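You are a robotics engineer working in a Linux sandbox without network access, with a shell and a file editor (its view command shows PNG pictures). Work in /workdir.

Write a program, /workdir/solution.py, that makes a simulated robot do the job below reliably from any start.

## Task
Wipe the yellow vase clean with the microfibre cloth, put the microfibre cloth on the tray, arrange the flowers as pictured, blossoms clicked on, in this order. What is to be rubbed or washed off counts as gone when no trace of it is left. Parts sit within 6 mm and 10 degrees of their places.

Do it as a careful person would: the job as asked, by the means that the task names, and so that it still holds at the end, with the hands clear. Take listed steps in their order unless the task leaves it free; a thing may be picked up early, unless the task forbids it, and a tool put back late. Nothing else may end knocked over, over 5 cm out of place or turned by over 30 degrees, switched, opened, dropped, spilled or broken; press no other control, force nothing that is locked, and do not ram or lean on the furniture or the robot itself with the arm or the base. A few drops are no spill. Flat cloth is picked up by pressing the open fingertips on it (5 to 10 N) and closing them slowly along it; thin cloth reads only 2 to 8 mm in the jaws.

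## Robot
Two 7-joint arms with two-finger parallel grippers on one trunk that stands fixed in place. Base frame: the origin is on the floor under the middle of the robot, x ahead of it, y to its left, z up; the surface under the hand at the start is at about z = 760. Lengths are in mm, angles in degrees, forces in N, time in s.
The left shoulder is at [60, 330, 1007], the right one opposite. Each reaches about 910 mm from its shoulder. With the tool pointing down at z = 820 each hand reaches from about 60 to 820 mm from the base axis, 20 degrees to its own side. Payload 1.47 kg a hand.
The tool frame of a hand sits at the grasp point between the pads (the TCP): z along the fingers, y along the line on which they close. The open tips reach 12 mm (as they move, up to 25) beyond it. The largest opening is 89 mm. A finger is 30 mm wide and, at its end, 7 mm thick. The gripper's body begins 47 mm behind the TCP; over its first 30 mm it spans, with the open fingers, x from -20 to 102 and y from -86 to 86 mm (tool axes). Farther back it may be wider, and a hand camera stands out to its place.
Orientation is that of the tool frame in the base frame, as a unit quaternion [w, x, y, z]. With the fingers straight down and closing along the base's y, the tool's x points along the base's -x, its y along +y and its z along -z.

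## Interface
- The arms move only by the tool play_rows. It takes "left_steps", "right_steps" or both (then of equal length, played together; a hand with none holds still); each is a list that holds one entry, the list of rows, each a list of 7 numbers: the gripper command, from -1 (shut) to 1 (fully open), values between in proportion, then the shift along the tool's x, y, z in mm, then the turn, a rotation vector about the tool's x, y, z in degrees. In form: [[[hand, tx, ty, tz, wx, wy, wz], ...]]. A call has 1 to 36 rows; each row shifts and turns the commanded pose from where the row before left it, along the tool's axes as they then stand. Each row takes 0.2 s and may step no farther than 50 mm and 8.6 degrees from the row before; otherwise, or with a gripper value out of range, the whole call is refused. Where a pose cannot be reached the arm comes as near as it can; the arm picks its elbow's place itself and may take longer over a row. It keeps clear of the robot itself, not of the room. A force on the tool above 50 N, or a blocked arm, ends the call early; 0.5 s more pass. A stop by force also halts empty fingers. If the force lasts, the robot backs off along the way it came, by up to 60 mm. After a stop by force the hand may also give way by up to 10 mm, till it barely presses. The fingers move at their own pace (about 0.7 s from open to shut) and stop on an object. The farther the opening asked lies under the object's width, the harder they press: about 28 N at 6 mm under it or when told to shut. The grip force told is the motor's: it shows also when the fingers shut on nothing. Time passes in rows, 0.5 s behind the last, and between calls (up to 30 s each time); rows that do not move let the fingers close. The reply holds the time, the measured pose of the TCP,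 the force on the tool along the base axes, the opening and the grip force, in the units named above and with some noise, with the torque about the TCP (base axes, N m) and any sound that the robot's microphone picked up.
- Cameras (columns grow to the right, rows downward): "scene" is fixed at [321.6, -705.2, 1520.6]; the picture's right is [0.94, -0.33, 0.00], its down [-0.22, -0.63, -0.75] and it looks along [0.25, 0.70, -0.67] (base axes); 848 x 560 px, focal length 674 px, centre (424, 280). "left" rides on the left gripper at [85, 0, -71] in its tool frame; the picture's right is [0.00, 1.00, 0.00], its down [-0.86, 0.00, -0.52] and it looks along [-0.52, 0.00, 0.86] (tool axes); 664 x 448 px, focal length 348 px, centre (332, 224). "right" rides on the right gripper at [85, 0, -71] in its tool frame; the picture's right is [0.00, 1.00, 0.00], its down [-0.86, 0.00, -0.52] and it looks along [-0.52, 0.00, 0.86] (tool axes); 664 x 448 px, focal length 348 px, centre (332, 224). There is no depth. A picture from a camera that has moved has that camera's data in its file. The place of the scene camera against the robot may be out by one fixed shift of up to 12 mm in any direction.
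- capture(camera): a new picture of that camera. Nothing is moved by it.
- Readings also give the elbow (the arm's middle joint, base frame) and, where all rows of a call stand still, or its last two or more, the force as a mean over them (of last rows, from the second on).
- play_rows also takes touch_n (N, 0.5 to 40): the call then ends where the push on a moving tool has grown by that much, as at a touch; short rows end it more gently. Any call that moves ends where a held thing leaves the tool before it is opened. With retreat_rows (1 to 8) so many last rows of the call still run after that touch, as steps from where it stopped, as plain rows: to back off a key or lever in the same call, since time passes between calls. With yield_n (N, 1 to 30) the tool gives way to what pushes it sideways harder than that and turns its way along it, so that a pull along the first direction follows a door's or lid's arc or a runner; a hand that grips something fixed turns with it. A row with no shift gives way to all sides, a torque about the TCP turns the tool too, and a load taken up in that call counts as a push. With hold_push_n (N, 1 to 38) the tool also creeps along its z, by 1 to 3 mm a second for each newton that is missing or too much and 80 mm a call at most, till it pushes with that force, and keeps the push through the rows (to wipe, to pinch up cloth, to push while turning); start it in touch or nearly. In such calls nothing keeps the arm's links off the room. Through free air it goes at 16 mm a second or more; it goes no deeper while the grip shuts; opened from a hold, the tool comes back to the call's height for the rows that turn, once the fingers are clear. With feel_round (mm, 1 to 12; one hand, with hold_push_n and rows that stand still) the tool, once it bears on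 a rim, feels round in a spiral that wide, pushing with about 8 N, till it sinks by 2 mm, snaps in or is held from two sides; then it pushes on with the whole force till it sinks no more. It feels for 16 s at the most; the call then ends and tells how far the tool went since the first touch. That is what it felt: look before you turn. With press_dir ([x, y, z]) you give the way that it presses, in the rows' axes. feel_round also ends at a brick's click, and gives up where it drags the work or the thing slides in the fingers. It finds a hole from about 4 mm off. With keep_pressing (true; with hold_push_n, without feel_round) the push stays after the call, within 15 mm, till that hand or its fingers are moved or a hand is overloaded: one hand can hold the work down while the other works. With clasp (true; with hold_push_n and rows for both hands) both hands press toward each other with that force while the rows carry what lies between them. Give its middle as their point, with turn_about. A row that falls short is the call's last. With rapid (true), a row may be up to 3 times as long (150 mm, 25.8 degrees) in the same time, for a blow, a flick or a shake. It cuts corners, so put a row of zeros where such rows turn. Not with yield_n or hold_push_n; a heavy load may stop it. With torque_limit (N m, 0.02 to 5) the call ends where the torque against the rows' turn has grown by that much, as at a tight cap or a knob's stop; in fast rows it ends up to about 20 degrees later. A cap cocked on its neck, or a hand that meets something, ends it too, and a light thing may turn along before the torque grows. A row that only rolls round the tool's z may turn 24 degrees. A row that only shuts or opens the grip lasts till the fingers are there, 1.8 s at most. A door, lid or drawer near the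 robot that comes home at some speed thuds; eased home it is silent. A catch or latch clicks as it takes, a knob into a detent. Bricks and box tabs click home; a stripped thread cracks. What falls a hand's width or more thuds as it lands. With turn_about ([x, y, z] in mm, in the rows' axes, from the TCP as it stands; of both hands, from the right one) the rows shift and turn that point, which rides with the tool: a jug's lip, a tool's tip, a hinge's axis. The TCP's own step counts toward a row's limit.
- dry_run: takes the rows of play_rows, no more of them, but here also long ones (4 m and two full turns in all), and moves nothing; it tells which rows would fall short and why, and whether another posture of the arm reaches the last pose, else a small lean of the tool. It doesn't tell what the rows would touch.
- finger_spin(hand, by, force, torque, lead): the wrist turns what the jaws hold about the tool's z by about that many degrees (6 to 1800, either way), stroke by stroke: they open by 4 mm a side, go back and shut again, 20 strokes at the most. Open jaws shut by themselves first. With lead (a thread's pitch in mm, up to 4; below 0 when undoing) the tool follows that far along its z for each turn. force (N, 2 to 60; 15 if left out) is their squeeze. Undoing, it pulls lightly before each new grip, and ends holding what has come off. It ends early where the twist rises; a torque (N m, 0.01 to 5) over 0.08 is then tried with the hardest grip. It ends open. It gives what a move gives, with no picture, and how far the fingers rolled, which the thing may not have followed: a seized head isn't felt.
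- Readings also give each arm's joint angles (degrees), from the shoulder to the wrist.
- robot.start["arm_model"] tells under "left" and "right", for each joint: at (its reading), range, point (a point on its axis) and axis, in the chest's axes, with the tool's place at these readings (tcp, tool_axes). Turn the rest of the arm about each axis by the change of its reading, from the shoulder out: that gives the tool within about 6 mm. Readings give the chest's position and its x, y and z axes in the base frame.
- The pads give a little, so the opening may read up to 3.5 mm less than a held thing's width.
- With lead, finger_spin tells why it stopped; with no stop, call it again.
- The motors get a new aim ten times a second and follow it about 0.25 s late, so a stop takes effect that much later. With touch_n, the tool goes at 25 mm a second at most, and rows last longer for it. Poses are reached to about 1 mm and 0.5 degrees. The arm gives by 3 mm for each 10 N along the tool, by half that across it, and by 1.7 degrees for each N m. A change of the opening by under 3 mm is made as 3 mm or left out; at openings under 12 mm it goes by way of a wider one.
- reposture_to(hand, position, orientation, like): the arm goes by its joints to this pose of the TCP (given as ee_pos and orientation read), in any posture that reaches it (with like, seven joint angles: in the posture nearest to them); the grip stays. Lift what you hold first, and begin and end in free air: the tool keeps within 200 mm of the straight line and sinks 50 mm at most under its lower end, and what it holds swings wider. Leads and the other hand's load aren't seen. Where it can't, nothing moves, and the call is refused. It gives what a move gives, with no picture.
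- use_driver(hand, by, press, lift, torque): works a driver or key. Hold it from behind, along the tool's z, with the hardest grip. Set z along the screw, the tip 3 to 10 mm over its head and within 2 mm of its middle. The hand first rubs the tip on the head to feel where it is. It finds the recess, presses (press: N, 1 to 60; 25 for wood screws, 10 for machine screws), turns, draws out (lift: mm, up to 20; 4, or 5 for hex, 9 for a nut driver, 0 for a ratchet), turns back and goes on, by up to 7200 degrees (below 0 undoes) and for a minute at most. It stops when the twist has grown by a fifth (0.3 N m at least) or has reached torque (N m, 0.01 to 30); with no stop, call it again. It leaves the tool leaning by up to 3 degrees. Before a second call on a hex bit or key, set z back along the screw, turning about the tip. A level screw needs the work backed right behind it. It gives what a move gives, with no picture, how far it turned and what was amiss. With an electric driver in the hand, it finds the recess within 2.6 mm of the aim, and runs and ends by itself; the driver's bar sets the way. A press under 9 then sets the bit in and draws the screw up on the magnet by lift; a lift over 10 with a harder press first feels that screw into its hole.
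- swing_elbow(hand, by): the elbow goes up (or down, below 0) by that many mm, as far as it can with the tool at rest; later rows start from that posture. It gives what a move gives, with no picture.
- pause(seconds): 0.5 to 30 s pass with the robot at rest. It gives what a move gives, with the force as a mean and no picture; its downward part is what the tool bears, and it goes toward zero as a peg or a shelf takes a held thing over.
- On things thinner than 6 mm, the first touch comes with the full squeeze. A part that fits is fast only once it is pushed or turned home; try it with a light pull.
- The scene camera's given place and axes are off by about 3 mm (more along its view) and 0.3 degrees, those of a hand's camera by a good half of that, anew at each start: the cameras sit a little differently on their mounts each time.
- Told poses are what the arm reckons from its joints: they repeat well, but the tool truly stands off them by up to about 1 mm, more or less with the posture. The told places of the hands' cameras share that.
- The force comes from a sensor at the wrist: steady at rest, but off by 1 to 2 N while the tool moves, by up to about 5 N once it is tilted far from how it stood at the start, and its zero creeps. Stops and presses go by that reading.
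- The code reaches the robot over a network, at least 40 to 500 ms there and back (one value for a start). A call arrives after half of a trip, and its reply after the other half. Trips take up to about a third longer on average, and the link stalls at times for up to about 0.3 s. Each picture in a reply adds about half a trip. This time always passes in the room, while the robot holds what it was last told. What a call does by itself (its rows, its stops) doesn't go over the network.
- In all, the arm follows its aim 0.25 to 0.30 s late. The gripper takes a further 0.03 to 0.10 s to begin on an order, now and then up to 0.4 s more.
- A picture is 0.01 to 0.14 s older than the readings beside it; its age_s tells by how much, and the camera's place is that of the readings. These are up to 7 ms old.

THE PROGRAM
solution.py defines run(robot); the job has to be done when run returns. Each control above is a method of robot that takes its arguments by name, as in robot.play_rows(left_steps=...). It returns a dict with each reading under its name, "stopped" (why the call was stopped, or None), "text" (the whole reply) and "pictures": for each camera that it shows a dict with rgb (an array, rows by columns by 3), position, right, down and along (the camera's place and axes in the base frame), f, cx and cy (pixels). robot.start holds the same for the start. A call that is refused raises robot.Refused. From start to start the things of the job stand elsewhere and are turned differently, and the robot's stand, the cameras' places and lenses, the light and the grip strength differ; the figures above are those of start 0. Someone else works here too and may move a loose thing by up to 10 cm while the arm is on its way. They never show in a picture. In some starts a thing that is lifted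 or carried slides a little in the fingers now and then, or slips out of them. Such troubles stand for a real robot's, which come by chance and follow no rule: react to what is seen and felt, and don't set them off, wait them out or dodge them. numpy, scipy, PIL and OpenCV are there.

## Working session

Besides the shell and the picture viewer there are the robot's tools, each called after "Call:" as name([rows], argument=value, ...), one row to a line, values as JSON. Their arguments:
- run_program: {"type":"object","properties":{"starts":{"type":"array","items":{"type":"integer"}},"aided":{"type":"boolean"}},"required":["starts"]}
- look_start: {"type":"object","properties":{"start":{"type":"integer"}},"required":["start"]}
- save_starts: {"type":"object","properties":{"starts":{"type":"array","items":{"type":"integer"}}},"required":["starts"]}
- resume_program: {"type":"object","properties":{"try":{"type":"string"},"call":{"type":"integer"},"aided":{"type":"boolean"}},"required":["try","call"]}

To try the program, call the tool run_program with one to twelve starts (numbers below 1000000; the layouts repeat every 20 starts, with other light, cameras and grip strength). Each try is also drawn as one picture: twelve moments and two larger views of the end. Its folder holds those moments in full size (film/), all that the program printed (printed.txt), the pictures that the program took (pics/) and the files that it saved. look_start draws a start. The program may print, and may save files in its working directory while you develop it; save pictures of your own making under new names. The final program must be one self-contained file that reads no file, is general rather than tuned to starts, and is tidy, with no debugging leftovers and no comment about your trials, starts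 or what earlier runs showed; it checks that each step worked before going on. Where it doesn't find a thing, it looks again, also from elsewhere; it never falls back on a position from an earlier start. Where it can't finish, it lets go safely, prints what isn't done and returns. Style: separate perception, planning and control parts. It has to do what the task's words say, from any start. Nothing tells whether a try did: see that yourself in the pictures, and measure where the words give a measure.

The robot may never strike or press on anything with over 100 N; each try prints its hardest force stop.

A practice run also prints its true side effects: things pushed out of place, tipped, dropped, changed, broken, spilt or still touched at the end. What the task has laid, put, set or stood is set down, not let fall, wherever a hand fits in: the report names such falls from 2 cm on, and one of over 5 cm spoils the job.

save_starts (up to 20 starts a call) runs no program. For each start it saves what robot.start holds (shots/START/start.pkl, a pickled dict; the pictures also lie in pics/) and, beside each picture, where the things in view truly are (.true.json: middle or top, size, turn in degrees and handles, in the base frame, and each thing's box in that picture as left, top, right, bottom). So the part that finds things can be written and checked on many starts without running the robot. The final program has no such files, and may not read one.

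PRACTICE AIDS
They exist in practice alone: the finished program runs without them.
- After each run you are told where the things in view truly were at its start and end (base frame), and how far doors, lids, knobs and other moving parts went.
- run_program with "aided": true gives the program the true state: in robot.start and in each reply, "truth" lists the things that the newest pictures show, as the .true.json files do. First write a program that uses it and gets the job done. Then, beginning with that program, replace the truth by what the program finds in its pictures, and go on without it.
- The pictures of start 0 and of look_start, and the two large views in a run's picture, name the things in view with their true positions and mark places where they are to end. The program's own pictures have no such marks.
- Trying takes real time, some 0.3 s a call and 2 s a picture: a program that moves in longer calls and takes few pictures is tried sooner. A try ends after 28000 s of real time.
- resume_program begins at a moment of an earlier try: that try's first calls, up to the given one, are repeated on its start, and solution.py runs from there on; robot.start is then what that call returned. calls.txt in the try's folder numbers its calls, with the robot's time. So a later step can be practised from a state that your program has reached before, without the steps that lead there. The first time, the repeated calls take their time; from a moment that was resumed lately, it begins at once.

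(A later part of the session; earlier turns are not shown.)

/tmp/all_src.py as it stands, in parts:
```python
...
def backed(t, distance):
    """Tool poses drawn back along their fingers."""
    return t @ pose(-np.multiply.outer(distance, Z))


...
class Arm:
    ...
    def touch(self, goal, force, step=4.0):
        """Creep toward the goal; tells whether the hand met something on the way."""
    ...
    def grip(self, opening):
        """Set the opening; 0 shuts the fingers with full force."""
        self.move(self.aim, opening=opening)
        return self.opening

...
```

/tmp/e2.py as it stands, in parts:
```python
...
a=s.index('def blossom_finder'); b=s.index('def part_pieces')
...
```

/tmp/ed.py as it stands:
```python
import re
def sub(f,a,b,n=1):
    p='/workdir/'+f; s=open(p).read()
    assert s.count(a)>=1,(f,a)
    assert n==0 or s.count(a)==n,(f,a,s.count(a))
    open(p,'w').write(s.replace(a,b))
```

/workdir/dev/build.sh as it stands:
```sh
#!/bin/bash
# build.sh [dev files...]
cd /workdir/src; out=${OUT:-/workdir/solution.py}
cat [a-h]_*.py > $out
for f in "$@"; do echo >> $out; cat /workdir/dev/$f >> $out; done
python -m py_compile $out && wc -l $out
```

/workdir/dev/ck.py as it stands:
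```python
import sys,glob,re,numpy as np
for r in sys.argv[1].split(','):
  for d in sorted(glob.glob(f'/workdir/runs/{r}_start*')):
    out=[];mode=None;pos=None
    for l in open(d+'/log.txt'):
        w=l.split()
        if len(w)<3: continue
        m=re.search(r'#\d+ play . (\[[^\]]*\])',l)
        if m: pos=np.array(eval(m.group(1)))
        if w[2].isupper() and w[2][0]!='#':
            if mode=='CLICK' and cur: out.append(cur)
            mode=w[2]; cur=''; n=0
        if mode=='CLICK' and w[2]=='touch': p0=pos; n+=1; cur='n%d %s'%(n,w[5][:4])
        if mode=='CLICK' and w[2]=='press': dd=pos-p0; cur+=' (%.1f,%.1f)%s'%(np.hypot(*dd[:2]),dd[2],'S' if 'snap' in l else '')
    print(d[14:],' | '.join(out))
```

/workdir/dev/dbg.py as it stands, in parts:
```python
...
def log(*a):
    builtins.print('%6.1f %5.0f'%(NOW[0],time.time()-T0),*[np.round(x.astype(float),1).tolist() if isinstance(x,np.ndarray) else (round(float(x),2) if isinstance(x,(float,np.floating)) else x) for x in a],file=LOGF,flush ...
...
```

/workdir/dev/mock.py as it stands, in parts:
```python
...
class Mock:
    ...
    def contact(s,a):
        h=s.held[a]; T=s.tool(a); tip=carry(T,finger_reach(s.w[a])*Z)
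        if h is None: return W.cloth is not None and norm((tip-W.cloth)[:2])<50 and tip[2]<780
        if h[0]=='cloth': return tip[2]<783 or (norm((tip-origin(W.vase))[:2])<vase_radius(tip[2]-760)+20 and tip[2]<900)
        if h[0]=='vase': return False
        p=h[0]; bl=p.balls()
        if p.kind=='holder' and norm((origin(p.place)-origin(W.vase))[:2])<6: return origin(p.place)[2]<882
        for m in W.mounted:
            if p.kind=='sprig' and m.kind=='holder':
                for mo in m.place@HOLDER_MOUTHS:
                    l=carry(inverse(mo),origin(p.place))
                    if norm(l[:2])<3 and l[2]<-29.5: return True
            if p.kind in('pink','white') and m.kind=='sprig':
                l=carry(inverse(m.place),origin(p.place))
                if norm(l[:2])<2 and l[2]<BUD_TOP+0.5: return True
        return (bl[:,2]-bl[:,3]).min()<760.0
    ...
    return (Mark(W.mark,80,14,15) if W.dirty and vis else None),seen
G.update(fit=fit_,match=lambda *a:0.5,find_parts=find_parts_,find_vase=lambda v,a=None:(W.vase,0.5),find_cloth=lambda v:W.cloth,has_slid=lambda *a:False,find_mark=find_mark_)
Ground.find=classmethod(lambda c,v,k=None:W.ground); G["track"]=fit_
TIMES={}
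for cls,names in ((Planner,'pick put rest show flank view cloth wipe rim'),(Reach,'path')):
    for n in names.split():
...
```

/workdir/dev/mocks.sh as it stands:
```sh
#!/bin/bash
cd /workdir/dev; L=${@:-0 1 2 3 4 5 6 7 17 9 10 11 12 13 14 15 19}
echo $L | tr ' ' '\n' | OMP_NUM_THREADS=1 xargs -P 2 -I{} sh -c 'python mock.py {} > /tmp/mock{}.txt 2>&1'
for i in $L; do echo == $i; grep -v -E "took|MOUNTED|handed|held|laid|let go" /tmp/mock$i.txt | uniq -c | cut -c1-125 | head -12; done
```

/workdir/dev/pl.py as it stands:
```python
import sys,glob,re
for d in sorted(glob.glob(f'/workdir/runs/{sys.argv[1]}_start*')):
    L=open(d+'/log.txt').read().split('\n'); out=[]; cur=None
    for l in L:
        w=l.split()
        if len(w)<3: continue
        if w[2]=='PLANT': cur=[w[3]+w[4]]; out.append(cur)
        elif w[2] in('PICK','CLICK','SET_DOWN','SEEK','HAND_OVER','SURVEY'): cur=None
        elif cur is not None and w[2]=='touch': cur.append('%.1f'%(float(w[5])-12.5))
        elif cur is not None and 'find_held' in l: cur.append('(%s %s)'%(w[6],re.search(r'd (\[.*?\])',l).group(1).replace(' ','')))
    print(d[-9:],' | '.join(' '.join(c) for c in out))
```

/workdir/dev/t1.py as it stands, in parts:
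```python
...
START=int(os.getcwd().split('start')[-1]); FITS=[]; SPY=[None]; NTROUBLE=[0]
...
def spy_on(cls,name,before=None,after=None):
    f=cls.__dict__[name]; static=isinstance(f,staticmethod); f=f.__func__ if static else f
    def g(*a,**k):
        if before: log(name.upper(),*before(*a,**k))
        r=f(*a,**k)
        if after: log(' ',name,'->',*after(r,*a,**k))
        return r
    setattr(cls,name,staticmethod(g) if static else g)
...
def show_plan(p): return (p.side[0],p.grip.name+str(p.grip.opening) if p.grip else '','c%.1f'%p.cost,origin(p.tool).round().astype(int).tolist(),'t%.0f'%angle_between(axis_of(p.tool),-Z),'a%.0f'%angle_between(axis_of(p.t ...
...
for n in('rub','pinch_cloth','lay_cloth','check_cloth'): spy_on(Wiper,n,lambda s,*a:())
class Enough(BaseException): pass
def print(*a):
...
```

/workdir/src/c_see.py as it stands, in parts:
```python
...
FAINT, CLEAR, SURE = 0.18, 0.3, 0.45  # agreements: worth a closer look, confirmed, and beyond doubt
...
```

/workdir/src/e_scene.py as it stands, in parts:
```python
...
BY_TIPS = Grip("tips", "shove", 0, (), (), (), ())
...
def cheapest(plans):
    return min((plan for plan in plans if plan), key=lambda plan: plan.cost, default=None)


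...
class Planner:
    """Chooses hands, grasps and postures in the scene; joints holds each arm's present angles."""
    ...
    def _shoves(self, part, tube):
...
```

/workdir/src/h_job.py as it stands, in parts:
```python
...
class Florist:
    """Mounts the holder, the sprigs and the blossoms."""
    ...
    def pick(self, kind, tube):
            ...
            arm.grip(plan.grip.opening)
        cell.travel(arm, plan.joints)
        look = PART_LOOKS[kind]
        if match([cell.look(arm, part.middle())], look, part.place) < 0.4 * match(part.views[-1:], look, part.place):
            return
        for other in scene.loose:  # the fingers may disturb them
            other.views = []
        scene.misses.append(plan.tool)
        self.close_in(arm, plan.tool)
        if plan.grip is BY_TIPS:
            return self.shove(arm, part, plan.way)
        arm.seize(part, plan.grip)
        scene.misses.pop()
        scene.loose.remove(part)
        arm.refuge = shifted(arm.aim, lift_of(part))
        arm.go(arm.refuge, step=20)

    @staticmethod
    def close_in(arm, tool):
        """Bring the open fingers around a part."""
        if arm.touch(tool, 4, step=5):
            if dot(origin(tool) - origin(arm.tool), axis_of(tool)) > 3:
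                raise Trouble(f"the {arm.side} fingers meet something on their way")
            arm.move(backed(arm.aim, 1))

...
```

View /workdir/v/m.png

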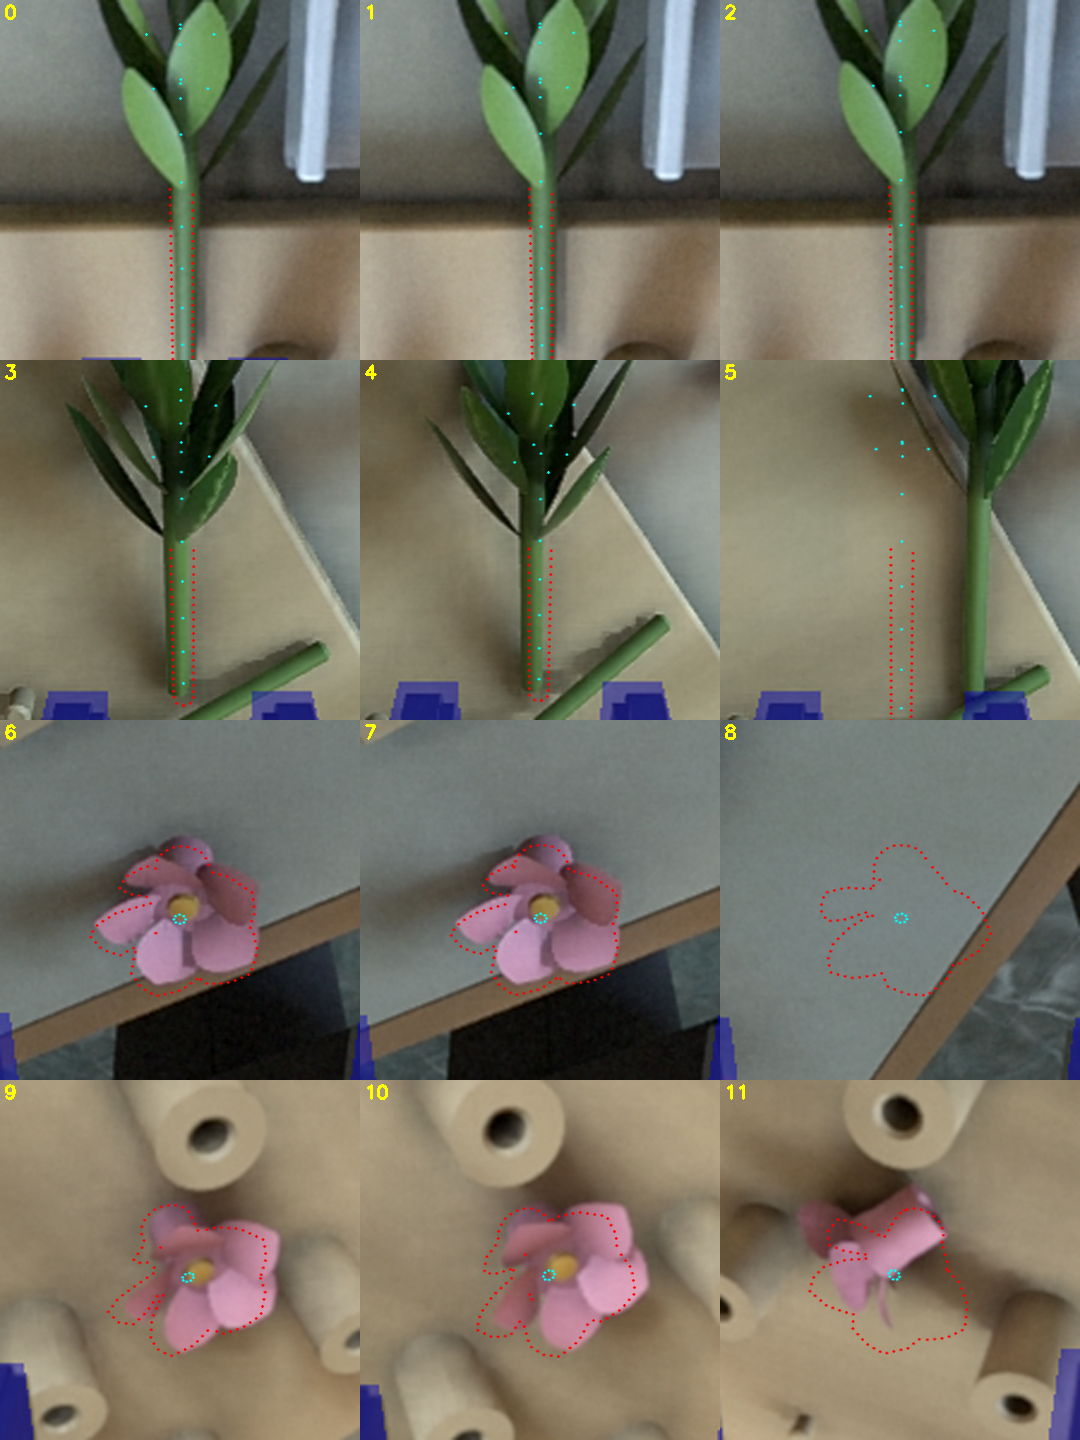

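```bash
cd /workdir; python - <<'EOF'
exec(open('/tmp/ed.py').read())
sub('src/h_job.py','''        self.close_in(arm, plan.tool)
        if plan.grip is BY_TIPS:''','''        self.close_in(arm, plan.tool, 1.5 * (plan.grip.name == "stem"))  # a stem is thin, so the tips graze the ground
        if plan.grip is BY_TIPS:''')
sub('src/h_job.py','''    def close_in(arm, tool):
        """Bring the open fingers around a part."""
        if arm.touch(tool, 4, step=5):''','''    def close_in(arm, tool, deeper=0.0):
        """Bring the fingers to the tool pose by a part, and if they can so much deeper."""
        if arm.touch(backed(tool, -deeper), 4, step=5):''')
s=open('dev/t1.py').read()
s=s.replace("class Enough(","""spy_on(Florist,'shove',lambda a,p,w:(a.side,p.kind,w)); spy_on(Florist,'feel_in',None,lambda r,*a:(r,))
if 500<=START<600:
    _fetch=Planner.fetch; SHOVED=collections.Counter(); _sh=Florist.shove
    def fetch(s,parts,tube):
        if parts[0].kind!='holder' and SHOVED[parts[0].kind]<{'white':1}.get(parts[0].kind,2):
            for p in parts:
                r=cheapest(s._shoves(p,tube)) if p.score>CLEAR else None
                if r: log('  shoveplan',*show_plan(r),r.way); return r
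        return _fetch(s,parts,tube)
    def shv(a,p,w): SHOVED[p.kind]+=1; return _sh(a,p,w)
    Planner.fetch=fetch; Florist.shove=staticmethod(shv)
class Enough(""")
open('dev/t1.py','w').write(s)
EOF
cat dev/cfg.py; cd dev; sed -i 's/^G.update(fit=fit_,/G.update(find_swayed=lambda v,s:s,fit=fit_,/' mock.py; sed -i "s/'pick put rest/'fetch put rest/" mock.py; ./mocks.sh 13 10 15 2
```

```text
MAX_TROUBLE=12
NO_WIPE=lambda s:100<=s<1000
NO_FLOWERS=lambda s:s<100
== 13
      3 Trouble: the white blossom does not find its seat.
      1  706.9 set down white [439.5 220.2 761.2] tilt 0.0
      1  924.4 set down pink [400.1 219.5 761.2] tilt 0.0
      1 Done.
      1  988.1 END layout 13 mounted 11 dirty False calls 554 pics 231 cpu 52.3 {'path': (102, 3.3, 0.3), 'view': (18, 1.5, 0
== 10
      1 adding sprig
      1  378.3    GAP rows right ground -0.2 [ 339.3 -123.4  784.6] ball 0
      1  378.3    GAP rows right vase -0.2 [ 339.3 -123.4  784.6] ball 0
      1  455.6    GAP rows right ground -0.1 [ 545.1 -176.8  796.6] ball 0
      1  810.9 set down pink [440.3 260.2 761.2] tilt 0.0
      1 Done.
      1  871.8 END layout 10 mounted 11 dirty False calls 489 pics 198 cpu 47.5 {'path': (93, 3.1, 0.2), 'view': (18, 1.6, 0.
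== 15
      1 adding sprig
      1  285.2    GAP rows right ground -0.9 [ 486.8 -386.8  791.8] ball 31
      1  438.8    GAP rows left parts -5.2 [ 408.2 -176.3  802.8] ball 23
      1  520.5 set down sprig [312.4  72.5 764.6] tilt 80.0
      1 Done.
      1  870.7 END layout 15 mounted 11 dirty False calls 487 pics 193 cpu 44.5 {'path': (91, 3.7, 0.2), 'view': (18, 1.7, 0.
== 2
      1  553.8    GAP rows left ground -0.8 [ 379.8 -165.7  792.7] ball 23
      1  638.7 set down white [ 440.6 -259.6  761.3] tilt 0.0
      1  842.1 set down pink [ 400.  -260.6  761.3] tilt 0.0
      1 Done.
      1  910.7 END layout 2 mounted 11 dirty False calls 508 pics 207 cpu 53.2 {'path': (98, 3.2, 0.5), 'view': (18, 1.3, 0.1
```

```bash
cd /workdir; sed -i 's/if norm(l\[:2\])<2 and l\[2\]<BUD_TOP+0.5/if norm(l[:2])<3 and l[2]<BUD_TOP+0.5/' dev/mock.py; dev/build.sh dbg.py cfg.py t1.py; python -c "import ast;ast.parse(open('solution.py').read())"
```

```text
2791 /workdir/solution.py
```

Call:
run_program(starts=[113,110,515,517,505,112], aided=true)

```text
start 113: the program ran to its end; ended at 912 s after 673 calls; force stops 0; side effects: none; picture: runs/024_start113/film.png
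truly, at the start (base frame, mm): microfibre cloth middle [717.0, 183.0, 775.0], its own corners [[667.0, 251.0, 768.0], [664.0, 242.0, 774.0], [655.0, 241.0, 780.0], [672.0, 251.0, 785.0]], 27% lying open; yellow vase middle [475.0, 91.0, 832.0], turned -93.0 degrees; tray top [751.0, 147.0, 765.0], turned -95.0 degrees; stem holder middle [433.0, -273.0, 795.0], turned -148.0 degrees; sprig middle [316.0, -156.0, 773.0], turned 17.0 degrees; sprig middle [580.0, -116.0, 783.0], turned 54.0 degrees; sprig middle [626.0, -91.0, 779.0], turned 97.0 degrees; sprig middle [291.0, -87.0, 770.0], turned 65.0 degrees; sprig middle [439.0, -15.0, 773.0], turned 146.0 degrees; white blossom middle [381.0, 76.0, 771.0], turned 75.0 degrees; pink blossom middle [310.0, -221.0, 771.0], turned 127.0 degrees; pink blossom middle [380.0, -173.0, 783.0], turned -95.0 degrees; pink blossom middle [520.0, -223.0, 783.0], turned -162.0 degrees; pink blossom middle [502.0, -25.0, 771.0], turned -2.0 degrees; flower stand middle [487.0, -147.0, 780.0], turned -90.0 degrees
truly, at the end (base frame, mm): microfibre cloth middle [717.0, 183.0, 775.0], its own corners [[667.0, 251.0, 768.0], [664.0, 242.0, 774.0], [655.0, 241.0, 780.0], [672.0, 251.0, 785.0]], 27% lying open; yellow vase middle [475.0, 91.0, 832.0], turned -93.0 degrees; tray top [751.0, 147.0, 765.0], turned -95.0 degrees; stem holder middle [476.0, 93.0, 910.0], turned -44.0 degrees; sprig middle [501.0, 120.0, 943.0], turned -121.0 degrees; sprig middle [505.0, 67.0, 942.0], turned 34.0 degrees; sprig middle [450.0, 119.0, 942.0], turned 64.0 degrees; sprig middle [477.0, 93.0, 967.0], turned 62.0 degrees; sprig middle [450.0, 68.0, 943.0], turned 69.0 degrees; white blossom middle [476.0, 94.0, 1029.0], turned 89.0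 degrees; pink blossom middle [429.0, 136.0, 999.0], turned 165.0 degrees; pink blossom middle [518.0, 137.0, 1001.0], turned -66.0 degrees; pink blossom middle [521.0, 49.0, 1000.0], turned -124.0 degrees; pink blossom middle [432.0, 53.0, 1001.0], turned 75.0 degrees
truly, parts that move: nozzle turns from 0 (shut) to 90 (open) degrees: 0 at the start, 0 to 0 on the way, 0 at the end

start 110: the program ran to its end; ended at 982 s after 555 calls; force stops 0; side effects: none; picture: runs/024_start110/film.png
truly, at the start (base frame, mm): microfibre cloth middle [728.0, 199.0, 775.0], its own corners [[672.0, 262.0, 768.0], [669.0, 253.0, 774.0], [661.0, 251.0, 780.0], [677.0, 262.0, 785.0]], 28% lying open; yellow vase middle [502.0, 141.0, 832.0], turned -87.0 degrees; tray top [764.0, 165.0, 765.0], turned -90.0 degrees; stem holder middle [405.0, -250.0, 788.0], turned 29.0 degrees; sprig middle [328.0, 17.0, 772.0], turned -11.0 degrees; sprig middle [590.0, -127.0, 780.0], turned -119.0 degrees; sprig middle [586.0, -181.0, 785.0], turned 80.0 degrees; sprig middle [558.0, 45.0, 777.0], turned -178.0 degrees; sprig middle [300.0, -133.0, 773.0], turned 171.0 degrees; white blossom middle [399.0, 116.0, 771.0], turned 70.0 degrees; pink blossom middle [453.0, -71.0, 783.0], turned -152.0 degrees; pink blossom middle [341.0, -187.0, 771.0], turned 143.0 degrees; pink blossom middle [528.0, -224.0, 771.0], turned 7.0 degrees; pink blossom middle [619.0, -16.0, 771.0], turned 8.0 degrees; flower stand middle [490.0, -90.0, 780.0], turned -90.0 degrees
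truly, at the end (base frame, mm): microfibre cloth middle [728.0, 199.0, 775.0], its own corners [[672.0, 262.0, 768.0], [669.0, 253.0, 774.0], [661.0, 251.0, 780.0], [677.0, 262.0, 785.0]], 28% lying open; yellow vase middle [502.0, 141.0, 832.0], turned -87.0 degrees; tray top [764.0, 165.0, 765.0], turned -90.0 degrees; stem holder middle [502.0, 141.0, 910.0], turned 43.0 degrees; sprig middle [503.0, 139.0, 967.0], turned -75.0 degrees; sprig middle [527.0, 114.0, 943.0], turned 134.0 degrees; sprig middle [476.0, 170.0, 942.0], turned 90.0 degrees; sprig middle [558.0, 45.0, 777.0], turned -178.0 degrees; sprig middle [529.0, 168.0, 942.0], turned 127.0 degrees; white blossom middle [399.0, 116.0, 771.0], turned 70.0 degrees; pink blossom middle [453.0, -71.0, 783.0], turned -152.0 degrees; pink blossom middle [341.0, -187.0, 771.0], turned 143.0 degrees; pink blossom middle [528.0, -224.0, 771.0], turned 7.0 degrees; pink blossom middle [619.0, -16.0, 771.0], turned 8.0 degrees; flower stand middle [490.0, -90.0, 780.0], turned -90.0 degrees; tray middle [764.0, 165.0, 772.0], turned -90.0 degrees
truly, parts that move: nozzle turns from 0 (shut) to 90 (open) degrees: 0 at the start, 0 to 0 on the way, 0 at the end

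start 515: the program ran to its end; ended at 1034 s after 800 calls; force stops 0; side effects: none; picture: runs/024_start515/film.png
truly, at the start (base frame, mm): microfibre cloth middle [628.0, 49.0, 775.0], its own corners [[572.0, 112.0, 768.0], [569.0, 103.0, 774.0], [561.0, 101.0, 780.0], [577.0, 113.0, 785.0]], 28% lying open; yellow vase middle [383.0, -27.0, 832.0], turned -79.0 degrees; tray top [664.0, 15.0, 765.0], turned -90.0 degrees; stem holder middle [211.0, -315.0, 788.0], turned 157.0 degrees; sprig middle [292.0, -310.0, 785.0], turned 5.0 degrees; sprig middle [565.0, -358.0, 771.0], turned 101.0 degrees; sprig middle [503.0, -345.0, 776.0], turned 155.0 degrees; sprig middle [408.0, -169.0, 781.0], turned 30.0 degrees; sprig middle [310.0, -247.0, 785.0], turned 3.0 degrees; white blossom middle [254.0, -44.0, 771.0], turned -175.0 degrees; pink blossom middle [539.0, -155.0, 771.0], turned 77.0 degrees; pink blossom middle [209.0, -130.0, 771.0], turned 157.0 degrees; pink blossom middle [207.0, -201.0, 771.0], turned -159.0 degrees; pink blossom middle [342.0, -413.0, 771.0], turned -160.0 degrees; flower stand middle [377.0, -259.0, 780.0], turned -89.0 degrees; oleander posy leaflet middle [716.0, -351.0, 893.0], turned -92.0 degrees
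truly, at the end (base frame, mm): microfibre cloth middle [628.0, 49.0, 775.0], its own corners [[572.0, 112.0, 768.0], [569.0, 103.0, 774.0], [561.0, 101.0, 780.0], [577.0, 113.0, 785.0]], 28% lying open; yellow vase middle [383.0, -27.0, 832.0], turned -79.0 degrees; tray top [664.0, 15.0, 765.0], turned -90.0 degrees; stem holder middle [381.0, -28.0, 910.0], turned 136.0 degrees; sprig middle [385.0, -28.0, 967.0], turned 42.0 degrees; sprig middle [355.0, -3.0, 943.0], turned -1.0 degrees; sprig middle [409.0, -54.0, 943.0], turned 92.0 degrees; sprig middle [357.0, -56.0, 943.0], turned 51.0 degrees; sprig middle [408.0, 0.0, 942.0], turned 88.0 degrees; white blossom middle [385.0, -29.0, 1029.0], turned -160.0 degrees; pink blossom middle [341.0, -74.0, 1001.0], turned 22.0 degrees; pink blossom middle [423.0, 17.0, 1000.0], turned -176.0 degrees; pink blossom middle [334.0, 14.0, 1000.0], turned -156.0 degrees; pink blossom middle [427.0, -73.0, 999.0], turned -54.0 degrees
truly, parts that move: nozzle turns from 0 (shut) to 90 (open) degrees: 0 at the start, 0 to 0 on the way, 0 at the end

start 517: the program ran to its end; ended at 1198 s after 860 calls; force stops 0; side effects: none; picture: runs/024_start517/film.png
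truly, at the start (base frame, mm): microfibre cloth middle [628.0, 99.0, 775.0], its own corners [[572.0, 162.0, 768.0], [569.0, 153.0, 774.0], [561.0, 151.0, 780.0], [577.0, 163.0, 785.0]], 28% lying open; yellow vase middle [382.0, 59.0, 832.0], turned -94.0 degrees; tray top [664.0, 65.0, 765.0], turned -90.0 degrees; stem holder middle [255.0, -46.0, 788.0], turned -142.0 degrees; sprig middle [394.0, -287.0, 785.0], turned 59.0 degrees; sprig middle [584.0, -308.0, 772.0], turned 15.0 degrees; sprig middle [578.0, -166.0, 773.0], turned 34.0 degrees; sprig middle [278.0, -260.0, 782.0], turned 149.0 degrees; sprig middle [339.0, -235.0, 785.0], turned 177.0 degrees; white blossom middle [218.0, -136.0, 771.0], turned 113.0 degrees; pink blossom middle [440.0, -46.0, 771.0], turned -15.0 degrees; pink blossom middle [428.0, -359.0, 771.0], turned -172.0 degrees; pink blossom middle [359.0, -60.0, 771.0], turned -173.0 degrees; pink blossom middle [369.0, -343.0, 771.0], turned -169.0 degrees; flower stand middle [390.0, -190.0, 780.0], turned -90.0 degrees; spray head middle [777.0, 126.0, 890.0], turned -178.0 degrees
truly, at the end (base frame, mm): microfibre cloth middle [628.0, 99.0, 775.0], its own corners [[572.0, 162.0, 768.0], [569.0, 153.0, 774.0], [561.0, 151.0, 780.0], [577.0, 163.0, 785.0]], 28% lying open; yellow vase middle [382.0, 59.0, 832.0], turned -94.0 degrees; tray top [664.0, 65.0, 765.0], turned -90.0 degrees; stem holder middle [381.0, 59.0, 910.0], turned -131.0 degrees; sprig middle [352.0, 85.0, 942.0], turned 140.0 degrees; sprig middle [356.0, 32.0, 943.0], turned 126.0 degrees; sprig middle [380.0, 60.0, 967.0], turned 62.0 degrees; sprig middle [405.0, 88.0, 943.0], turned -165.0 degrees; sprig middle [411.0, 35.0, 942.0], turned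 37.0 degrees; white blossom middle [378.0, 62.0, 1029.0], turned 76.0 degrees; pink blossom middle [341.0, 10.0, 999.0], turned -101.0 degrees; pink blossom middle [333.0, 99.0, 1000.0], turned -136.0 degrees; pink blossom middle [427.0, 19.0, 1000.0], turned -177.0 degrees; pink blossom middle [423.0, 105.0, 1000.0], turned -59.0 degrees
truly, parts that move: nozzle turns from 0 (shut) to 90 (open) degrees: 0 at the start, 0 to 0 on the way, 0 at the end

start 505: the program ran to its end; ended at 1081 s after 522 calls; force stops 0; side effects: posy sprig4 on the floor; picture: runs/024_start505/film.png
truly, at the start (base frame, mm): microfibre cloth middle [718.0, 266.0, 775.0], its own corners [[665.0, 331.0, 768.0], [662.0, 322.0, 774.0], [654.0, 320.0, 780.0], [670.0, 332.0, 785.0]], 27% lying open; yellow vase middle [488.0, 224.0, 832.0], turned -88.0 degrees; tray top [753.0, 231.0, 765.0], turned -92.0 degrees; stem holder middle [324.0, -120.0, 788.0], turned -66.0 degrees; sprig middle [523.0, -67.0, 831.0], turned 108.0 degrees; sprig middle [630.0, 24.0, 773.0], turned 0.0 degrees; sprig middle [646.0, -54.0, 772.0], turned 38.0 degrees; sprig middle [318.0, 136.0, 772.0], turned 136.0 degrees; sprig middle [463.0, -156.0, 777.0], turned 57.0 degrees; white blossom middle [425.0, -61.0, 783.0], turned 151.0 degrees; pink blossom middle [317.0, -3.0, 771.0], turned -77.0 degrees; pink blossom middle [523.0, 104.0, 771.0], turned -108.0 degrees; pink blossom middle [435.0, 52.0, 783.0], turned -173.0 degrees; pink blossom middle [359.0, 58.0, 771.0], turned -41.0 degrees; flower stand middle [490.0, -40.0, 780.0], turned -90.0 degrees
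truly, at the end (base frame, mm): microfibre cloth middle [718.0, 266.0, 775.0], its own corners [[665.0, 331.0, 768.0], [662.0, 322.0, 774.0], [654.0, 320.0, 780.0], [670.0, 332.0, 785.0]], 27% lying open; yellow vase middle [488.0, 224.0, 832.0], turned -89.0 degrees; tray top [753.0, 231.0, 765.0], turned -92.0 degrees; stem holder middle [489.0, 223.0, 910.0], turned -44.0 degrees; sprig middle [489.0, 224.0, 967.0], turned 139.0 degrees; sprig middle [517.0, 196.0, 942.0], turned -15.0 degrees; sprig middle [463.0, 250.0, 942.0], turned 93.0 degrees; sprig middle [515.0, 249.0, 943.0], turned -90.0 degrees; white blossom middle [425.0, -61.0, 783.0], turned 151.0 degrees; pink blossom middle [317.0, -3.0, 771.0], turned -77.0 degrees; pink blossom middle [523.0, 104.0, 771.0], turned -108.0 degrees; pink blossom middle [435.0, 52.0, 783.0], turned -173.0 degrees; pink blossom middle [359.0, 58.0, 771.0], turned -41.0 degrees
truly, parts that move: nozzle turns from 0 (shut) to 90 (open) degrees: 0 at the start, 0 to 0 on the way, 0 at the end

start 112: the program ran to its end; ended at 981 s after 754 calls; force stops 0; side effects: none; picture: runs/024_start112/film.png
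truly, at the start (base frame, mm): microfibre cloth middle [778.0, 49.0, 775.0], its own corners [[722.0, 112.0, 768.0], [719.0, 103.0, 774.0], [711.0, 101.0, 780.0], [727.0, 112.0, 785.0]], 28% lying open; yellow vase middle [554.0, 5.0, 832.0], turned -86.0 degrees; tray top [814.0, 15.0, 765.0], turned -90.0 degrees; stem holder middle [476.0, -411.0, 788.0], turned -157.0 degrees; sprig middle [532.0, -386.0, 775.0], turned 48.0 degrees; sprig middle [651.0, -222.0, 785.0], turned -138.0 degrees; sprig middle [717.0, -370.0, 773.0], turned -172.0 degrees; sprig middle [567.0, -305.0, 785.0], turned -83.0 degrees; sprig middle [390.0, -111.0, 773.0], turned -29.0 degrees; white blossom middle [384.0, -232.0, 771.0], turned -138.0 degrees; pink blossom middle [457.0, -280.0, 783.0], turned 135.0 degrees; pink blossom middle [422.0, -15.0, 771.0], turned 6.0 degrees; pink blossom middle [597.0, -252.0, 783.0], turned 154.0 degrees; pink blossom middle [355.0, -142.0, 771.0], turned -18.0 degrees; flower stand middle [540.0, -240.0, 780.0], turned -90.0 degrees
truly, at the end (base frame, mm): microfibre cloth middle [778.0, 49.0, 775.0], its own corners [[722.0, 112.0, 768.0], [719.0, 103.0, 774.0], [711.0, 101.0, 780.0], [727.0, 112.0, 785.0]], 28% lying open; yellow vase middle [554.0, 5.0, 832.0], turned -86.0 degrees; tray top [814.0, 15.0, 765.0], turned -90.0 degrees; stem holder middle [555.0, 7.0, 910.0], turned -134.0 degrees; sprig middle [581.0, 34.0, 943.0], turned 179.0 degrees; sprig middle [528.0, -18.0, 943.0], turned 148.0 degrees; sprig middle [552.0, 6.0, 967.0], turned -177.0 degrees; sprig middle [582.0, -18.0, 943.0], turned 125.0 degrees; sprig middle [528.0, 32.0, 943.0], turned -40.0 degrees; white blossom middle [549.0, 3.0, 1029.0], turned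 -143.0 degrees; pink blossom middle [509.0, 51.0, 999.0], turned 112.0 degrees; pink blossom middle [601.0, 51.0, 1000.0], turned -15.0 degrees; pink blossom middle [599.0, -38.0, 1000.0], turned -97.0 degrees; pink blossom middle [511.0, -34.0, 1001.0], turned 63.0 degrees
truly, parts that move: nozzle turns from 0 (shut) to 90 (open) degrees: 0 at the start, 0 to 0 on the way, 0 at the end
```

```bash
cd /workdir; for s in 113 110 515 517 505 112; do echo == $s; grep -E "PRINT|ENOUGH|Traceback|SEEK|NUDGE|SHOVE|END" runs/024_start$s/log.txt | cut -c1-110 | head -24; done; python dev/ck.py 024; python dev/pl.py 024 | sed -E 's/\([^)]*\) ?//g'
```

```text
== 113
 432.4  1181 PRINT Trouble: the sprig does not find its seat.
 641.0  1626 SEEK 0
 912.1  2190 PRINT Done.
 912.1  2190 END
== 110
  88.7   241 PRINT Trouble: the holder catches on the vase's rim.
 105.3   299 PRINT Trouble: the holder catches on the vase's rim.
 122.5   357 PRINT Trouble: the holder catches on the vase's rim.
 489.1  1211 PRINT Trouble: no sprig is seen within reach.
 554.1  1309 PRINT Trouble: no sprig is seen within reach.
 583.0  1376 PRINT Trouble: no sprig is seen within reach.
 679.7  1540 PRINT Trouble: no sprig is seen within reach.
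 747.5  1664 PRINT Trouble: no sprig is seen within reach.
 774.0  1733 PRINT Trouble: no sprig is seen within reach.
 826.1  1834 PRINT Trouble: no sprig is seen within reach.
 915.9  1967 PRINT Trouble: no sprig is seen within reach.
 982.1  2080 PRINT Trouble: no sprig is seen within reach.
 982.1  2080 ENOUGH
 982.1  2080 END
== 515
  87.5   271 PRINT Trouble: the holder catches on the vase's rim.
 102.3   335 PRINT Trouble: the holder catches on the vase's rim.
 115.8   382 PRINT Trouble: the holder catches on the vase's rim.
 129.9   435 PRINT Trouble: the holder catches on the vase's rim.
 183.2   587 SHOVE right sprig [-0.0, -40.0, 0.0]
 211.6   664 SHOVE right sprig [-0.0, -40.0, 0.0]
 461.6  1265 PRINT Trouble: the sprig does not find its seat.
 657.2  1682 SHOVE right pink [34.6, -20.0, 0.0]
 733.6  1867 SHOVE right pink [34.6, 20.0, 0.0]
 753.4  1904 PRINT Trouble: the right hand shut to 0.0 mm on the pink blossom's petals.
1033.5  2496 PRINT Done.
1033.5  2496 END
== 517
 115.0   347 SHOVE left sprig [-20.0, 34.6, 0.0]
 161.5   465 SHOVE left sprig [20.0, 34.6, 0.0]
 652.6  1606 PRINT Trouble: the white blossom is not made out in the hand.
 675.8  1651 SHOVE right white [-34.6, -20.0, 0.0]
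 752.8  1807 PRINT Trouble: the right hand shut to 0.0 mm on the white blossom's petals.
 841.5  1994 SHOVE left pink [-34.6, 20.0, 0.0]
 865.9  2044 SHOVE left pink [-40.0, 0.0, 0.0]
1198.4  2754 PRINT Done.
1198.4  2754 END
== 505
 103.0   273 PRINT Trouble: the holder catches on the vase's rim.
 379.7   934 SHOVE left sprig [20.0, -34.6, 0.0]
 404.2   982 SHOVE left sprig [20.0, -34.6, 0.0]
 553.3  1266 PRINT Trouble: the sprig has slipped out of the right hand.
 589.2  1343 PRINT Trouble: no sprig is seen within reach.
 641.9  1455 PRINT Trouble: no sprig is seen within reach.
 695.6  1549 PRINT Trouble: no sprig is seen within reach.
 751.9  1650 PRINT Trouble: no sprig is seen within reach.
 805.8  1747 PRINT Trouble: no sprig is seen within reach.
 861.0  1850 PRINT Trouble: no sprig is seen within reach.
 916.9  1946 PRINT Trouble: no sprig is seen within reach.
 970.3  2039 PRINT Trouble: no sprig is seen within reach.
1024.3  2133 PRINT Trouble: no sprig is seen within reach.
1080.4  2236 PRINT Trouble: no sprig is seen within reach.
1080.4  2236 ENOUGH
1080.4  2236 END
== 112
 400.6  1114 PRINT Trouble: the sprig has slipped out of the right hand.
 524.8  1368 PRINT Trouble: no sprig is seen within reach.
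 980.6  2330 PRINT Done.
 980.6  2330 END
024_start110 
024_start112 n1 6.85 (1.8,-1.6)S | n1 6.15 (0.6,-2.2)S | n1 6.91 (1.0,-2.1)S | n1 6.06 (1.0,-4.1)S | n1 6.8 (3.5,-1.6)S
024_start113 n1 7.05 (0.4,-2.4)S | n1 7.54 (0.7,-2.7)S | n1 6.76 (4.3,-0.9)S | n1 7.09 (0.8,-2.0) (0.6,-3.2)S | n1 7.02 (3.6,-1.1)S
024_start505 
024_start515 n1 7.07 (1.5,-2.0)S | n1 6.58 (1.0,-2.1)S | n1 8.82 (3.2,-2.2)S | n1 6.55 (1.1,-2.5)S | n1 8.45 (1.2,-2.3)S
024_start517 n1 6.56 (0.4,-1.7)S | n1 7.56 (1.1,-3.3)S | n1 5.28 (0.7,-3.0)S | n1 6.81 (1.1,-2.3)S | n2 7.52 (1.4,-2.4)S
_start110 0l -6.6 | 1l -6.4 | 2l -3.8 | 4l -3.7
_start112 0l -1.6 | 1l 2.4 | 2l -1.6 | 4r -0.9 | 3l -1.1
_start113 0r -3.2 | 4l -0.4 | 1l -0.0 | 3r 27.8 28.9 | 3r -1.8 | 2r 27.8 -1.8
_start505 0l 0.1 | 1l -1.6 | 2l -3.2 | 4l 26.1 -1.3
_start515 0r 1.6 | 1r -1.0 | 2l -1.7 | 4l 28.1 28.6 | 4l -0.5 | 3l 26.5 0.3
_start517 0l -2.2 | 1r -0.4 | 2r -0.3 | 4r 4.4 | 3r -0.9
```

```bash
cd /workdir; g(){ echo "== $1"; awk -v a=$2 -v b=$3 '$1>a && $1<b' runs/024_start$1/log.txt | grep -v -E "shot|flank ->" | cut -c1-165; }; g 110 68 106 | grep -v "#" ; g 110 80 90 | grep "#"; g 515 68 145 | grep -v "#"; g 505 495 556
```

```text
== 110
  70.4   169   touch -> False 0.53 
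  71.5   174   seize -> right tube 13.2
  75.6   187 SEAT None r  c0.3 [502, 139, 948] t0 
  83.5   222   fit1 find_held Pholder 5@16 0.60 d [-1.0, 0.9, -0.5] [0.9, 0.4, -0.5] err [ 3.1 -0.3  5.1] tilt 2/1
  83.5   223   fit2 seat VASE_LOOK 5@16 0.47 d [6.0, 0.7, 0.0] [6.0, 0.7, 0.0] err [ 5.7 -0.9  0. ] tilt 0/0
  88.7   241   touch -> True 11.31 
  88.7   241 PRINT Trouble: the holder catches on the vase's rim.
  91.2   250 SEAT None r  c0.0 [507, 142, 948] t2 
  99.3   284   fit3 find_held Pholder 5@21 0.63 d [-1.3, 0.5, -0.2] [0.0, 0.1, -0.1] err [ 2.8 -0.5  5. ] tilt 2/1
  99.3   284   fit4 seat VASE_LOOK 5@21 0.48 d [0.6, -0.1, 0.0] [0.6, -0.1, 0.0] err [6.5 0.2 0. ] tilt 0/0
 105.3   299   touch -> True 11.33 
 105.3   299 PRINT Trouble: the holder catches on the vase's rim.
  80.3   206    #40 play r [502.3, 171.7, 1017.7] F [0.8, 0.3, -1.0] w 13.2 q [48, 51, 2, 33, -2, 96, 49]   
  82.0   212    #42 play r [446.3, 139.4, 1018.0] F [0.4, -0.3, -0.9] w 13.2 q [49, 27, 3, 72, -2, 81, 52]   
  83.5   219    #44 play r [501.8, 139.7, 1018.4] F [0.1, 0.5, 0.2] w 13.2 q [46, 38, 2, 55, -1, 87, 47]   
  86.0   230    #46 play r [506.9, 141.8, 979.6] F [0.1, 0.2, -0.8] w 13.2 q [46, 36, 2, 65, -2, 77, 48]   
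  88.7   241    #47 play r [507.3, 142.4, 953.0] F [-0.1, -0.3, 0.3] w 13.2 q [46, 36, 2, 69, -2, 73, 48] {'touch_n': 4}  stopped in row 10 (right hand): the force o
== 515
  71.8   205   touch -> False 0.86 
  72.9   208   seize -> left tube 13.2
  75.9   222 SEAT None l  c0.2 [392, -29, 948] t20 
  83.0   257   fit1 find_held Pholder 5@16 0.55 d [-5.7, -0.8, 1.8] [1.1, -0.8, -0.1] err [ 1.  -0.1  0.2] tilt 8/1
  83.0   257   fit2 seat VASE_LOOK 5@16 0.49 d [3.7, 0.2, 0.0] [3.7, 0.2, 0.0] err [ 7.  -1.8  0. ] tilt 0/0
  87.5   271   touch -> True 25.94 
  87.5   271 PRINT Trouble: the holder catches on the vase's rim.
  89.9   279 SEAT None l  c0.0 [394, -29, 948] t12 
  97.6   318   fit3 find_held Pholder 5@21 0.54 d [2.1, -0.2, -1.0] [-0.1, -0.3, -0.5] err [0.9 1.2 0.7] tilt 3/13
  97.6   319   fit4 seat VASE_LOOK 5@21 0.51 d [-0.2, 0.6, 0.0] [-0.2, 0.6, 0.0] err [ 8.4 -0.8  0. ] tilt 0/0
 102.3   335   touch -> True 24.67 
 102.3   335 PRINT Trouble: the holder catches on the vase's rim.
 104.5   342 SEAT None l  c0.0 [394, -28, 948] t15 
 111.8   371   fit5 find_held Pholder 5@26 0.49 d [1.7, 0.9, -0.6] [-0.7, 0.9, 0.1] err [-0.3 -0.5  0.3] tilt 3/14
 111.8   371   fit6 seat VASE_LOOK 5@26 0.47 d [0.5, -0.3, 0.0] [0.5, -0.3, 0.0] err [ 8.8 -0.9  0. ] tilt 0/0
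 115.8   382   touch -> True 25.76 
 115.8   382 PRINT Trouble: the holder catches on the vase's rim.
 118.8   392 SEAT None l  c0.0 [396, -27, 947] t17 
 126.0   424   fit7 find_held Pholder 5@31 0.44 d [1.6, -0.5, -1.1] [-0.0, -0.2, -0.6] err [-0.5 -0.2  0.7] tilt 2/13
 126.0   424   fit8 seat VASE_LOOK 5@31 0.48 d [0.3, 0.3, 0.0] [0.3, 0.3, 0.0] err [ 9.2 -0.4  0. ] tilt 0/0
 129.9   435   touch -> True 26.25 
 129.9   435 PRINT Trouble: the holder catches on the vase's rim.
 132.2   441 SEAT None l  c0.0 [397, -27, 947] t19 
 139.3   464   fit9 find_held Pholder 5@36 0.48 d [10.7, 0.2, -4.5] [0.5, -0.4, 0.4] err [4.8 1.1 0.9] tilt 13/12
 139.3   464   fit10 seat VASE_LOOK 5@36 0.45 d [0.8, 0.2, 0.0] [0.8, 0.2, 0.0] err [ 9.8 -0.2  0. ] tilt 0/0
 141.7   469 SEAT None l  c0.1 [400, -26, 946] t32 
== 505
 496.0  1174    #288 play l [552.5, 164.0, 1078.2] F [0.3, -0.4, -0.1] w 11.5 q [22, 29, 1, 58, -8, 112, -23]   
 496.0  1176   fit26 find_held STEM_LOOK 4@90 0.56 d [-0.3, -0.1, 0.3] [0.6, 0.6, 0.3] err [-1.1  0.7 -3.2] tilt 20/20
 496.0  1176   fit27 near Pholder 4@90 0.42 d [-0.2, -1.1, -1.0] [-0.2, -1.1, -1.0] err [ 2.2 -1.6 -0.8] tilt 0/0
 496.0  1177   fit28 near Pholder 4@90 0.40 d [-6.7, -0.8, -0.2] [-6.7, -0.8, -0.2] err [ 2.2 -2.3  0. ] tilt 0/0
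 499.7  1183    #290 play l [543.8, 172.6, 1042.0] F [0.4, -0.3, 0.1] w 11.5 q [21, 23, 1, 73, -8, 102, -24]   
 501.4  1187    #292 play l [543.2, 173.6, 1039.4] F [0.3, -0.3, -0.1] w 11.5 q [21, 23, 1, 74, -8, 102, -23]   
 503.3  1191    #293 play l [541.5, 175.1, 1031.2] F [0.5, -0.5, 0.0] w 11.5 q [20, 22, 1, 76, -8, 100, -23] {'touch_n': 3.0}  stopped in row 5 (left hand): the forc
 503.3  1191   touch -> True 38.58 
 504.4  1193    #294 play l [542.7, 173.7, 1038.7] F [0.3, -0.1, -0.2] w 11.5 q [21, 23, 2, 74, -8, 102, -23]   
 505.5  1195    #295 play l [542.8, 173.7, 1041.0] F [0.0, -0.4, -0.3] w 11.5 q [21, 23, 2, 73, -8, 102, -23]   
 507.4  1199    #297 play l [541.2, 175.1, 1036.8] F [0.1, -0.1, 0.1] w 11.5 q [20, 22, 2, 75, -8, 101, -23]   
 511.2  1207    #298 play l [532.5, 183.2, 1003.6] F [0.2, -0.3, 0.0] w 11.5 q [20, 19, 2, 84, -8, 94, -23] {'touch_n': 3.0}  stopped in row 15 (left hand): the forc
 511.2  1207   touch -> True 11.18 
 511.2  1207   feel_in -> -1.07
 512.6  1210    #299 play l [532.5, 183.1, 1003.6] F [0.0, -0.3, -0.1] w 30.0 q [20, 19, 2, 84, -8, 94, -23]   
 513.7  1211    #300 play l [543.0, 174.3, 1040.7] F [0.3, -0.4, -0.4] w 30.0 q [20, 23, 2, 74, -8, 102, -24]   
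 515.0  1212    #301 play l [517.8, 149.1, 1041.7] F [0.0, -0.4, -0.3] w 30.0 q [23, 20, 3, 78, -7, 102, -20]   
 517.1  1216    #303 play l [566.2, 150.1, 1028.7] F [0.0, -0.4, -0.3] w 30.0 q [22, 31, 2, 63, -8, 105, -22]   
 519.1  1219    #305 play l [567.3, 198.3, 1042.2] F [-0.2, -1.1, 0.1] w 30.0 q [18, 27, 1, 67, -9, 104, -27]   
 520.9  1222    #307 play l [542.0, 172.9, 1041.4] F [0.1, -0.4, -0.1] w 30.0 q [20, 23, 2, 73, -8, 102, -23]   
 520.9  1225   fit29 find_planted BUD_LOOK 4@96 0.63 d [-0.6, 0.7, -0.1] [3.1, -3.5, -2.3] err [ 1.1 -0.7 -1.1] tilt 23/23
 520.9  1225 PICK sprig 3
 520.9  1225   pick -> r stem22 c3.3 [435, -139, 798] t0 a88
 525.5  1229    #309 repo l [358.6, 556.8, 1193.0] F [0.2, -0.1, -0.2] w 30.0 q [-38, -15, 1, 95, 0, 100, -8]   
 528.0  1231    #310 repo l [169.9, 580.1, 1150.3] F [0.3, -0.6, -0.3] w 30.0 q [-65, -36, 0, 118, 0, 98, 0]   
 529.1  1232    #311 play r [170.6, -579.8, 1150.0] F [0.0, -0.6, 0.2] w 22.1 q [-65, -36, -1, 119, 0, 98, 0]   
 531.9  1235    #312 repo r [421.5, -458.1, 1015.1] F [-0.2, -0.7, 0.4] w 22.1 q [-19, -18, 0, 127, 0, 71, 31]   
 533.9  1237    #313 repo r [435.1, -139.2, 858.1] F [0.0, -0.9, 0.6] w 22.1 q [22, 0, 5, 136, 0, 44, 61]   
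 535.2  1239    #314 play r [433.8, -192.0, 858.7] F [-0.4, -0.7, 0.6] w 22.1 q [19, -4, 1, 141, 0, 43, 53]   
 537.6  1242    #316 play r [483.8, -117.1, 858.4] F [-0.4, -0.7, 0.7] w 22.1 q [22, 9, 5, 125, -1, 46, 61]   
 539.6  1245    #318 play r [434.8, -139.5, 857.9] F [0.0, -0.4, 0.4] w 22.1 q [22, 0, 5, 137, 0, 43, 60]   
 539.6  1247   relocate -> fit30 sprig 0.73 [ 461. -156.  777.] err [-1.5 -0.4 -0.1] tilt 87/87
 539.6  1247   pick -> r stem22 c3.1 [434, -138, 798] t0 a87
 542.1  1249    #320 repo r [434.1, -138.6, 858.4] F [0.0, -0.7, 0.2] w 22.1 q [22, 0, 5, 137, 0, 44, 60]   
 546.2  1254    #322 play r [433.6, -138.0, 797.8] F [-0.2, -1.0, 0.5] w 22.1 q [22, 8, 5, 139, -1, 33, 62] {'touch_n': 4}  
 546.2  1254   touch -> False 1.07 
 547.7  1256    #323 play r [433.7, -137.9, 798.0] F [-0.1, -1.1, 0.5] w 4.8 q [22, 8, 5, 139, -1, 33, 62]   
 547.7  1256   seize -> right stem 4.8
 549.4  1258    #324 play r [433.4, -138.3, 857.9] F [0.0, -0.9, 0.0] w 4.8 q [22, 0, 6, 137, 0, 44, 60]   
 549.4  1259 HAND_OVER r  c1.0 [350, 241, 863] t27 
 553.3  1266    #325 repo r [360.0, 157.7, 988.3] F [0.0, -1.3, 0.4] w 0.0 q [46, 4, 10, 116, 20, 38, -42]  thud stopped (right hand): the held thing left the tool; 
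 553.3  1266 PRINT Trouble: the sprig has slipped out of the right hand.
 555.0  1268    #326 play r [349.6, 170.8, 995.8] F [0.2, -0.8, 0.1] w 13.9 q [46, 5, 11, 115, 22, 39, -48]  thud 
 555.0  1268 SURVEY
```

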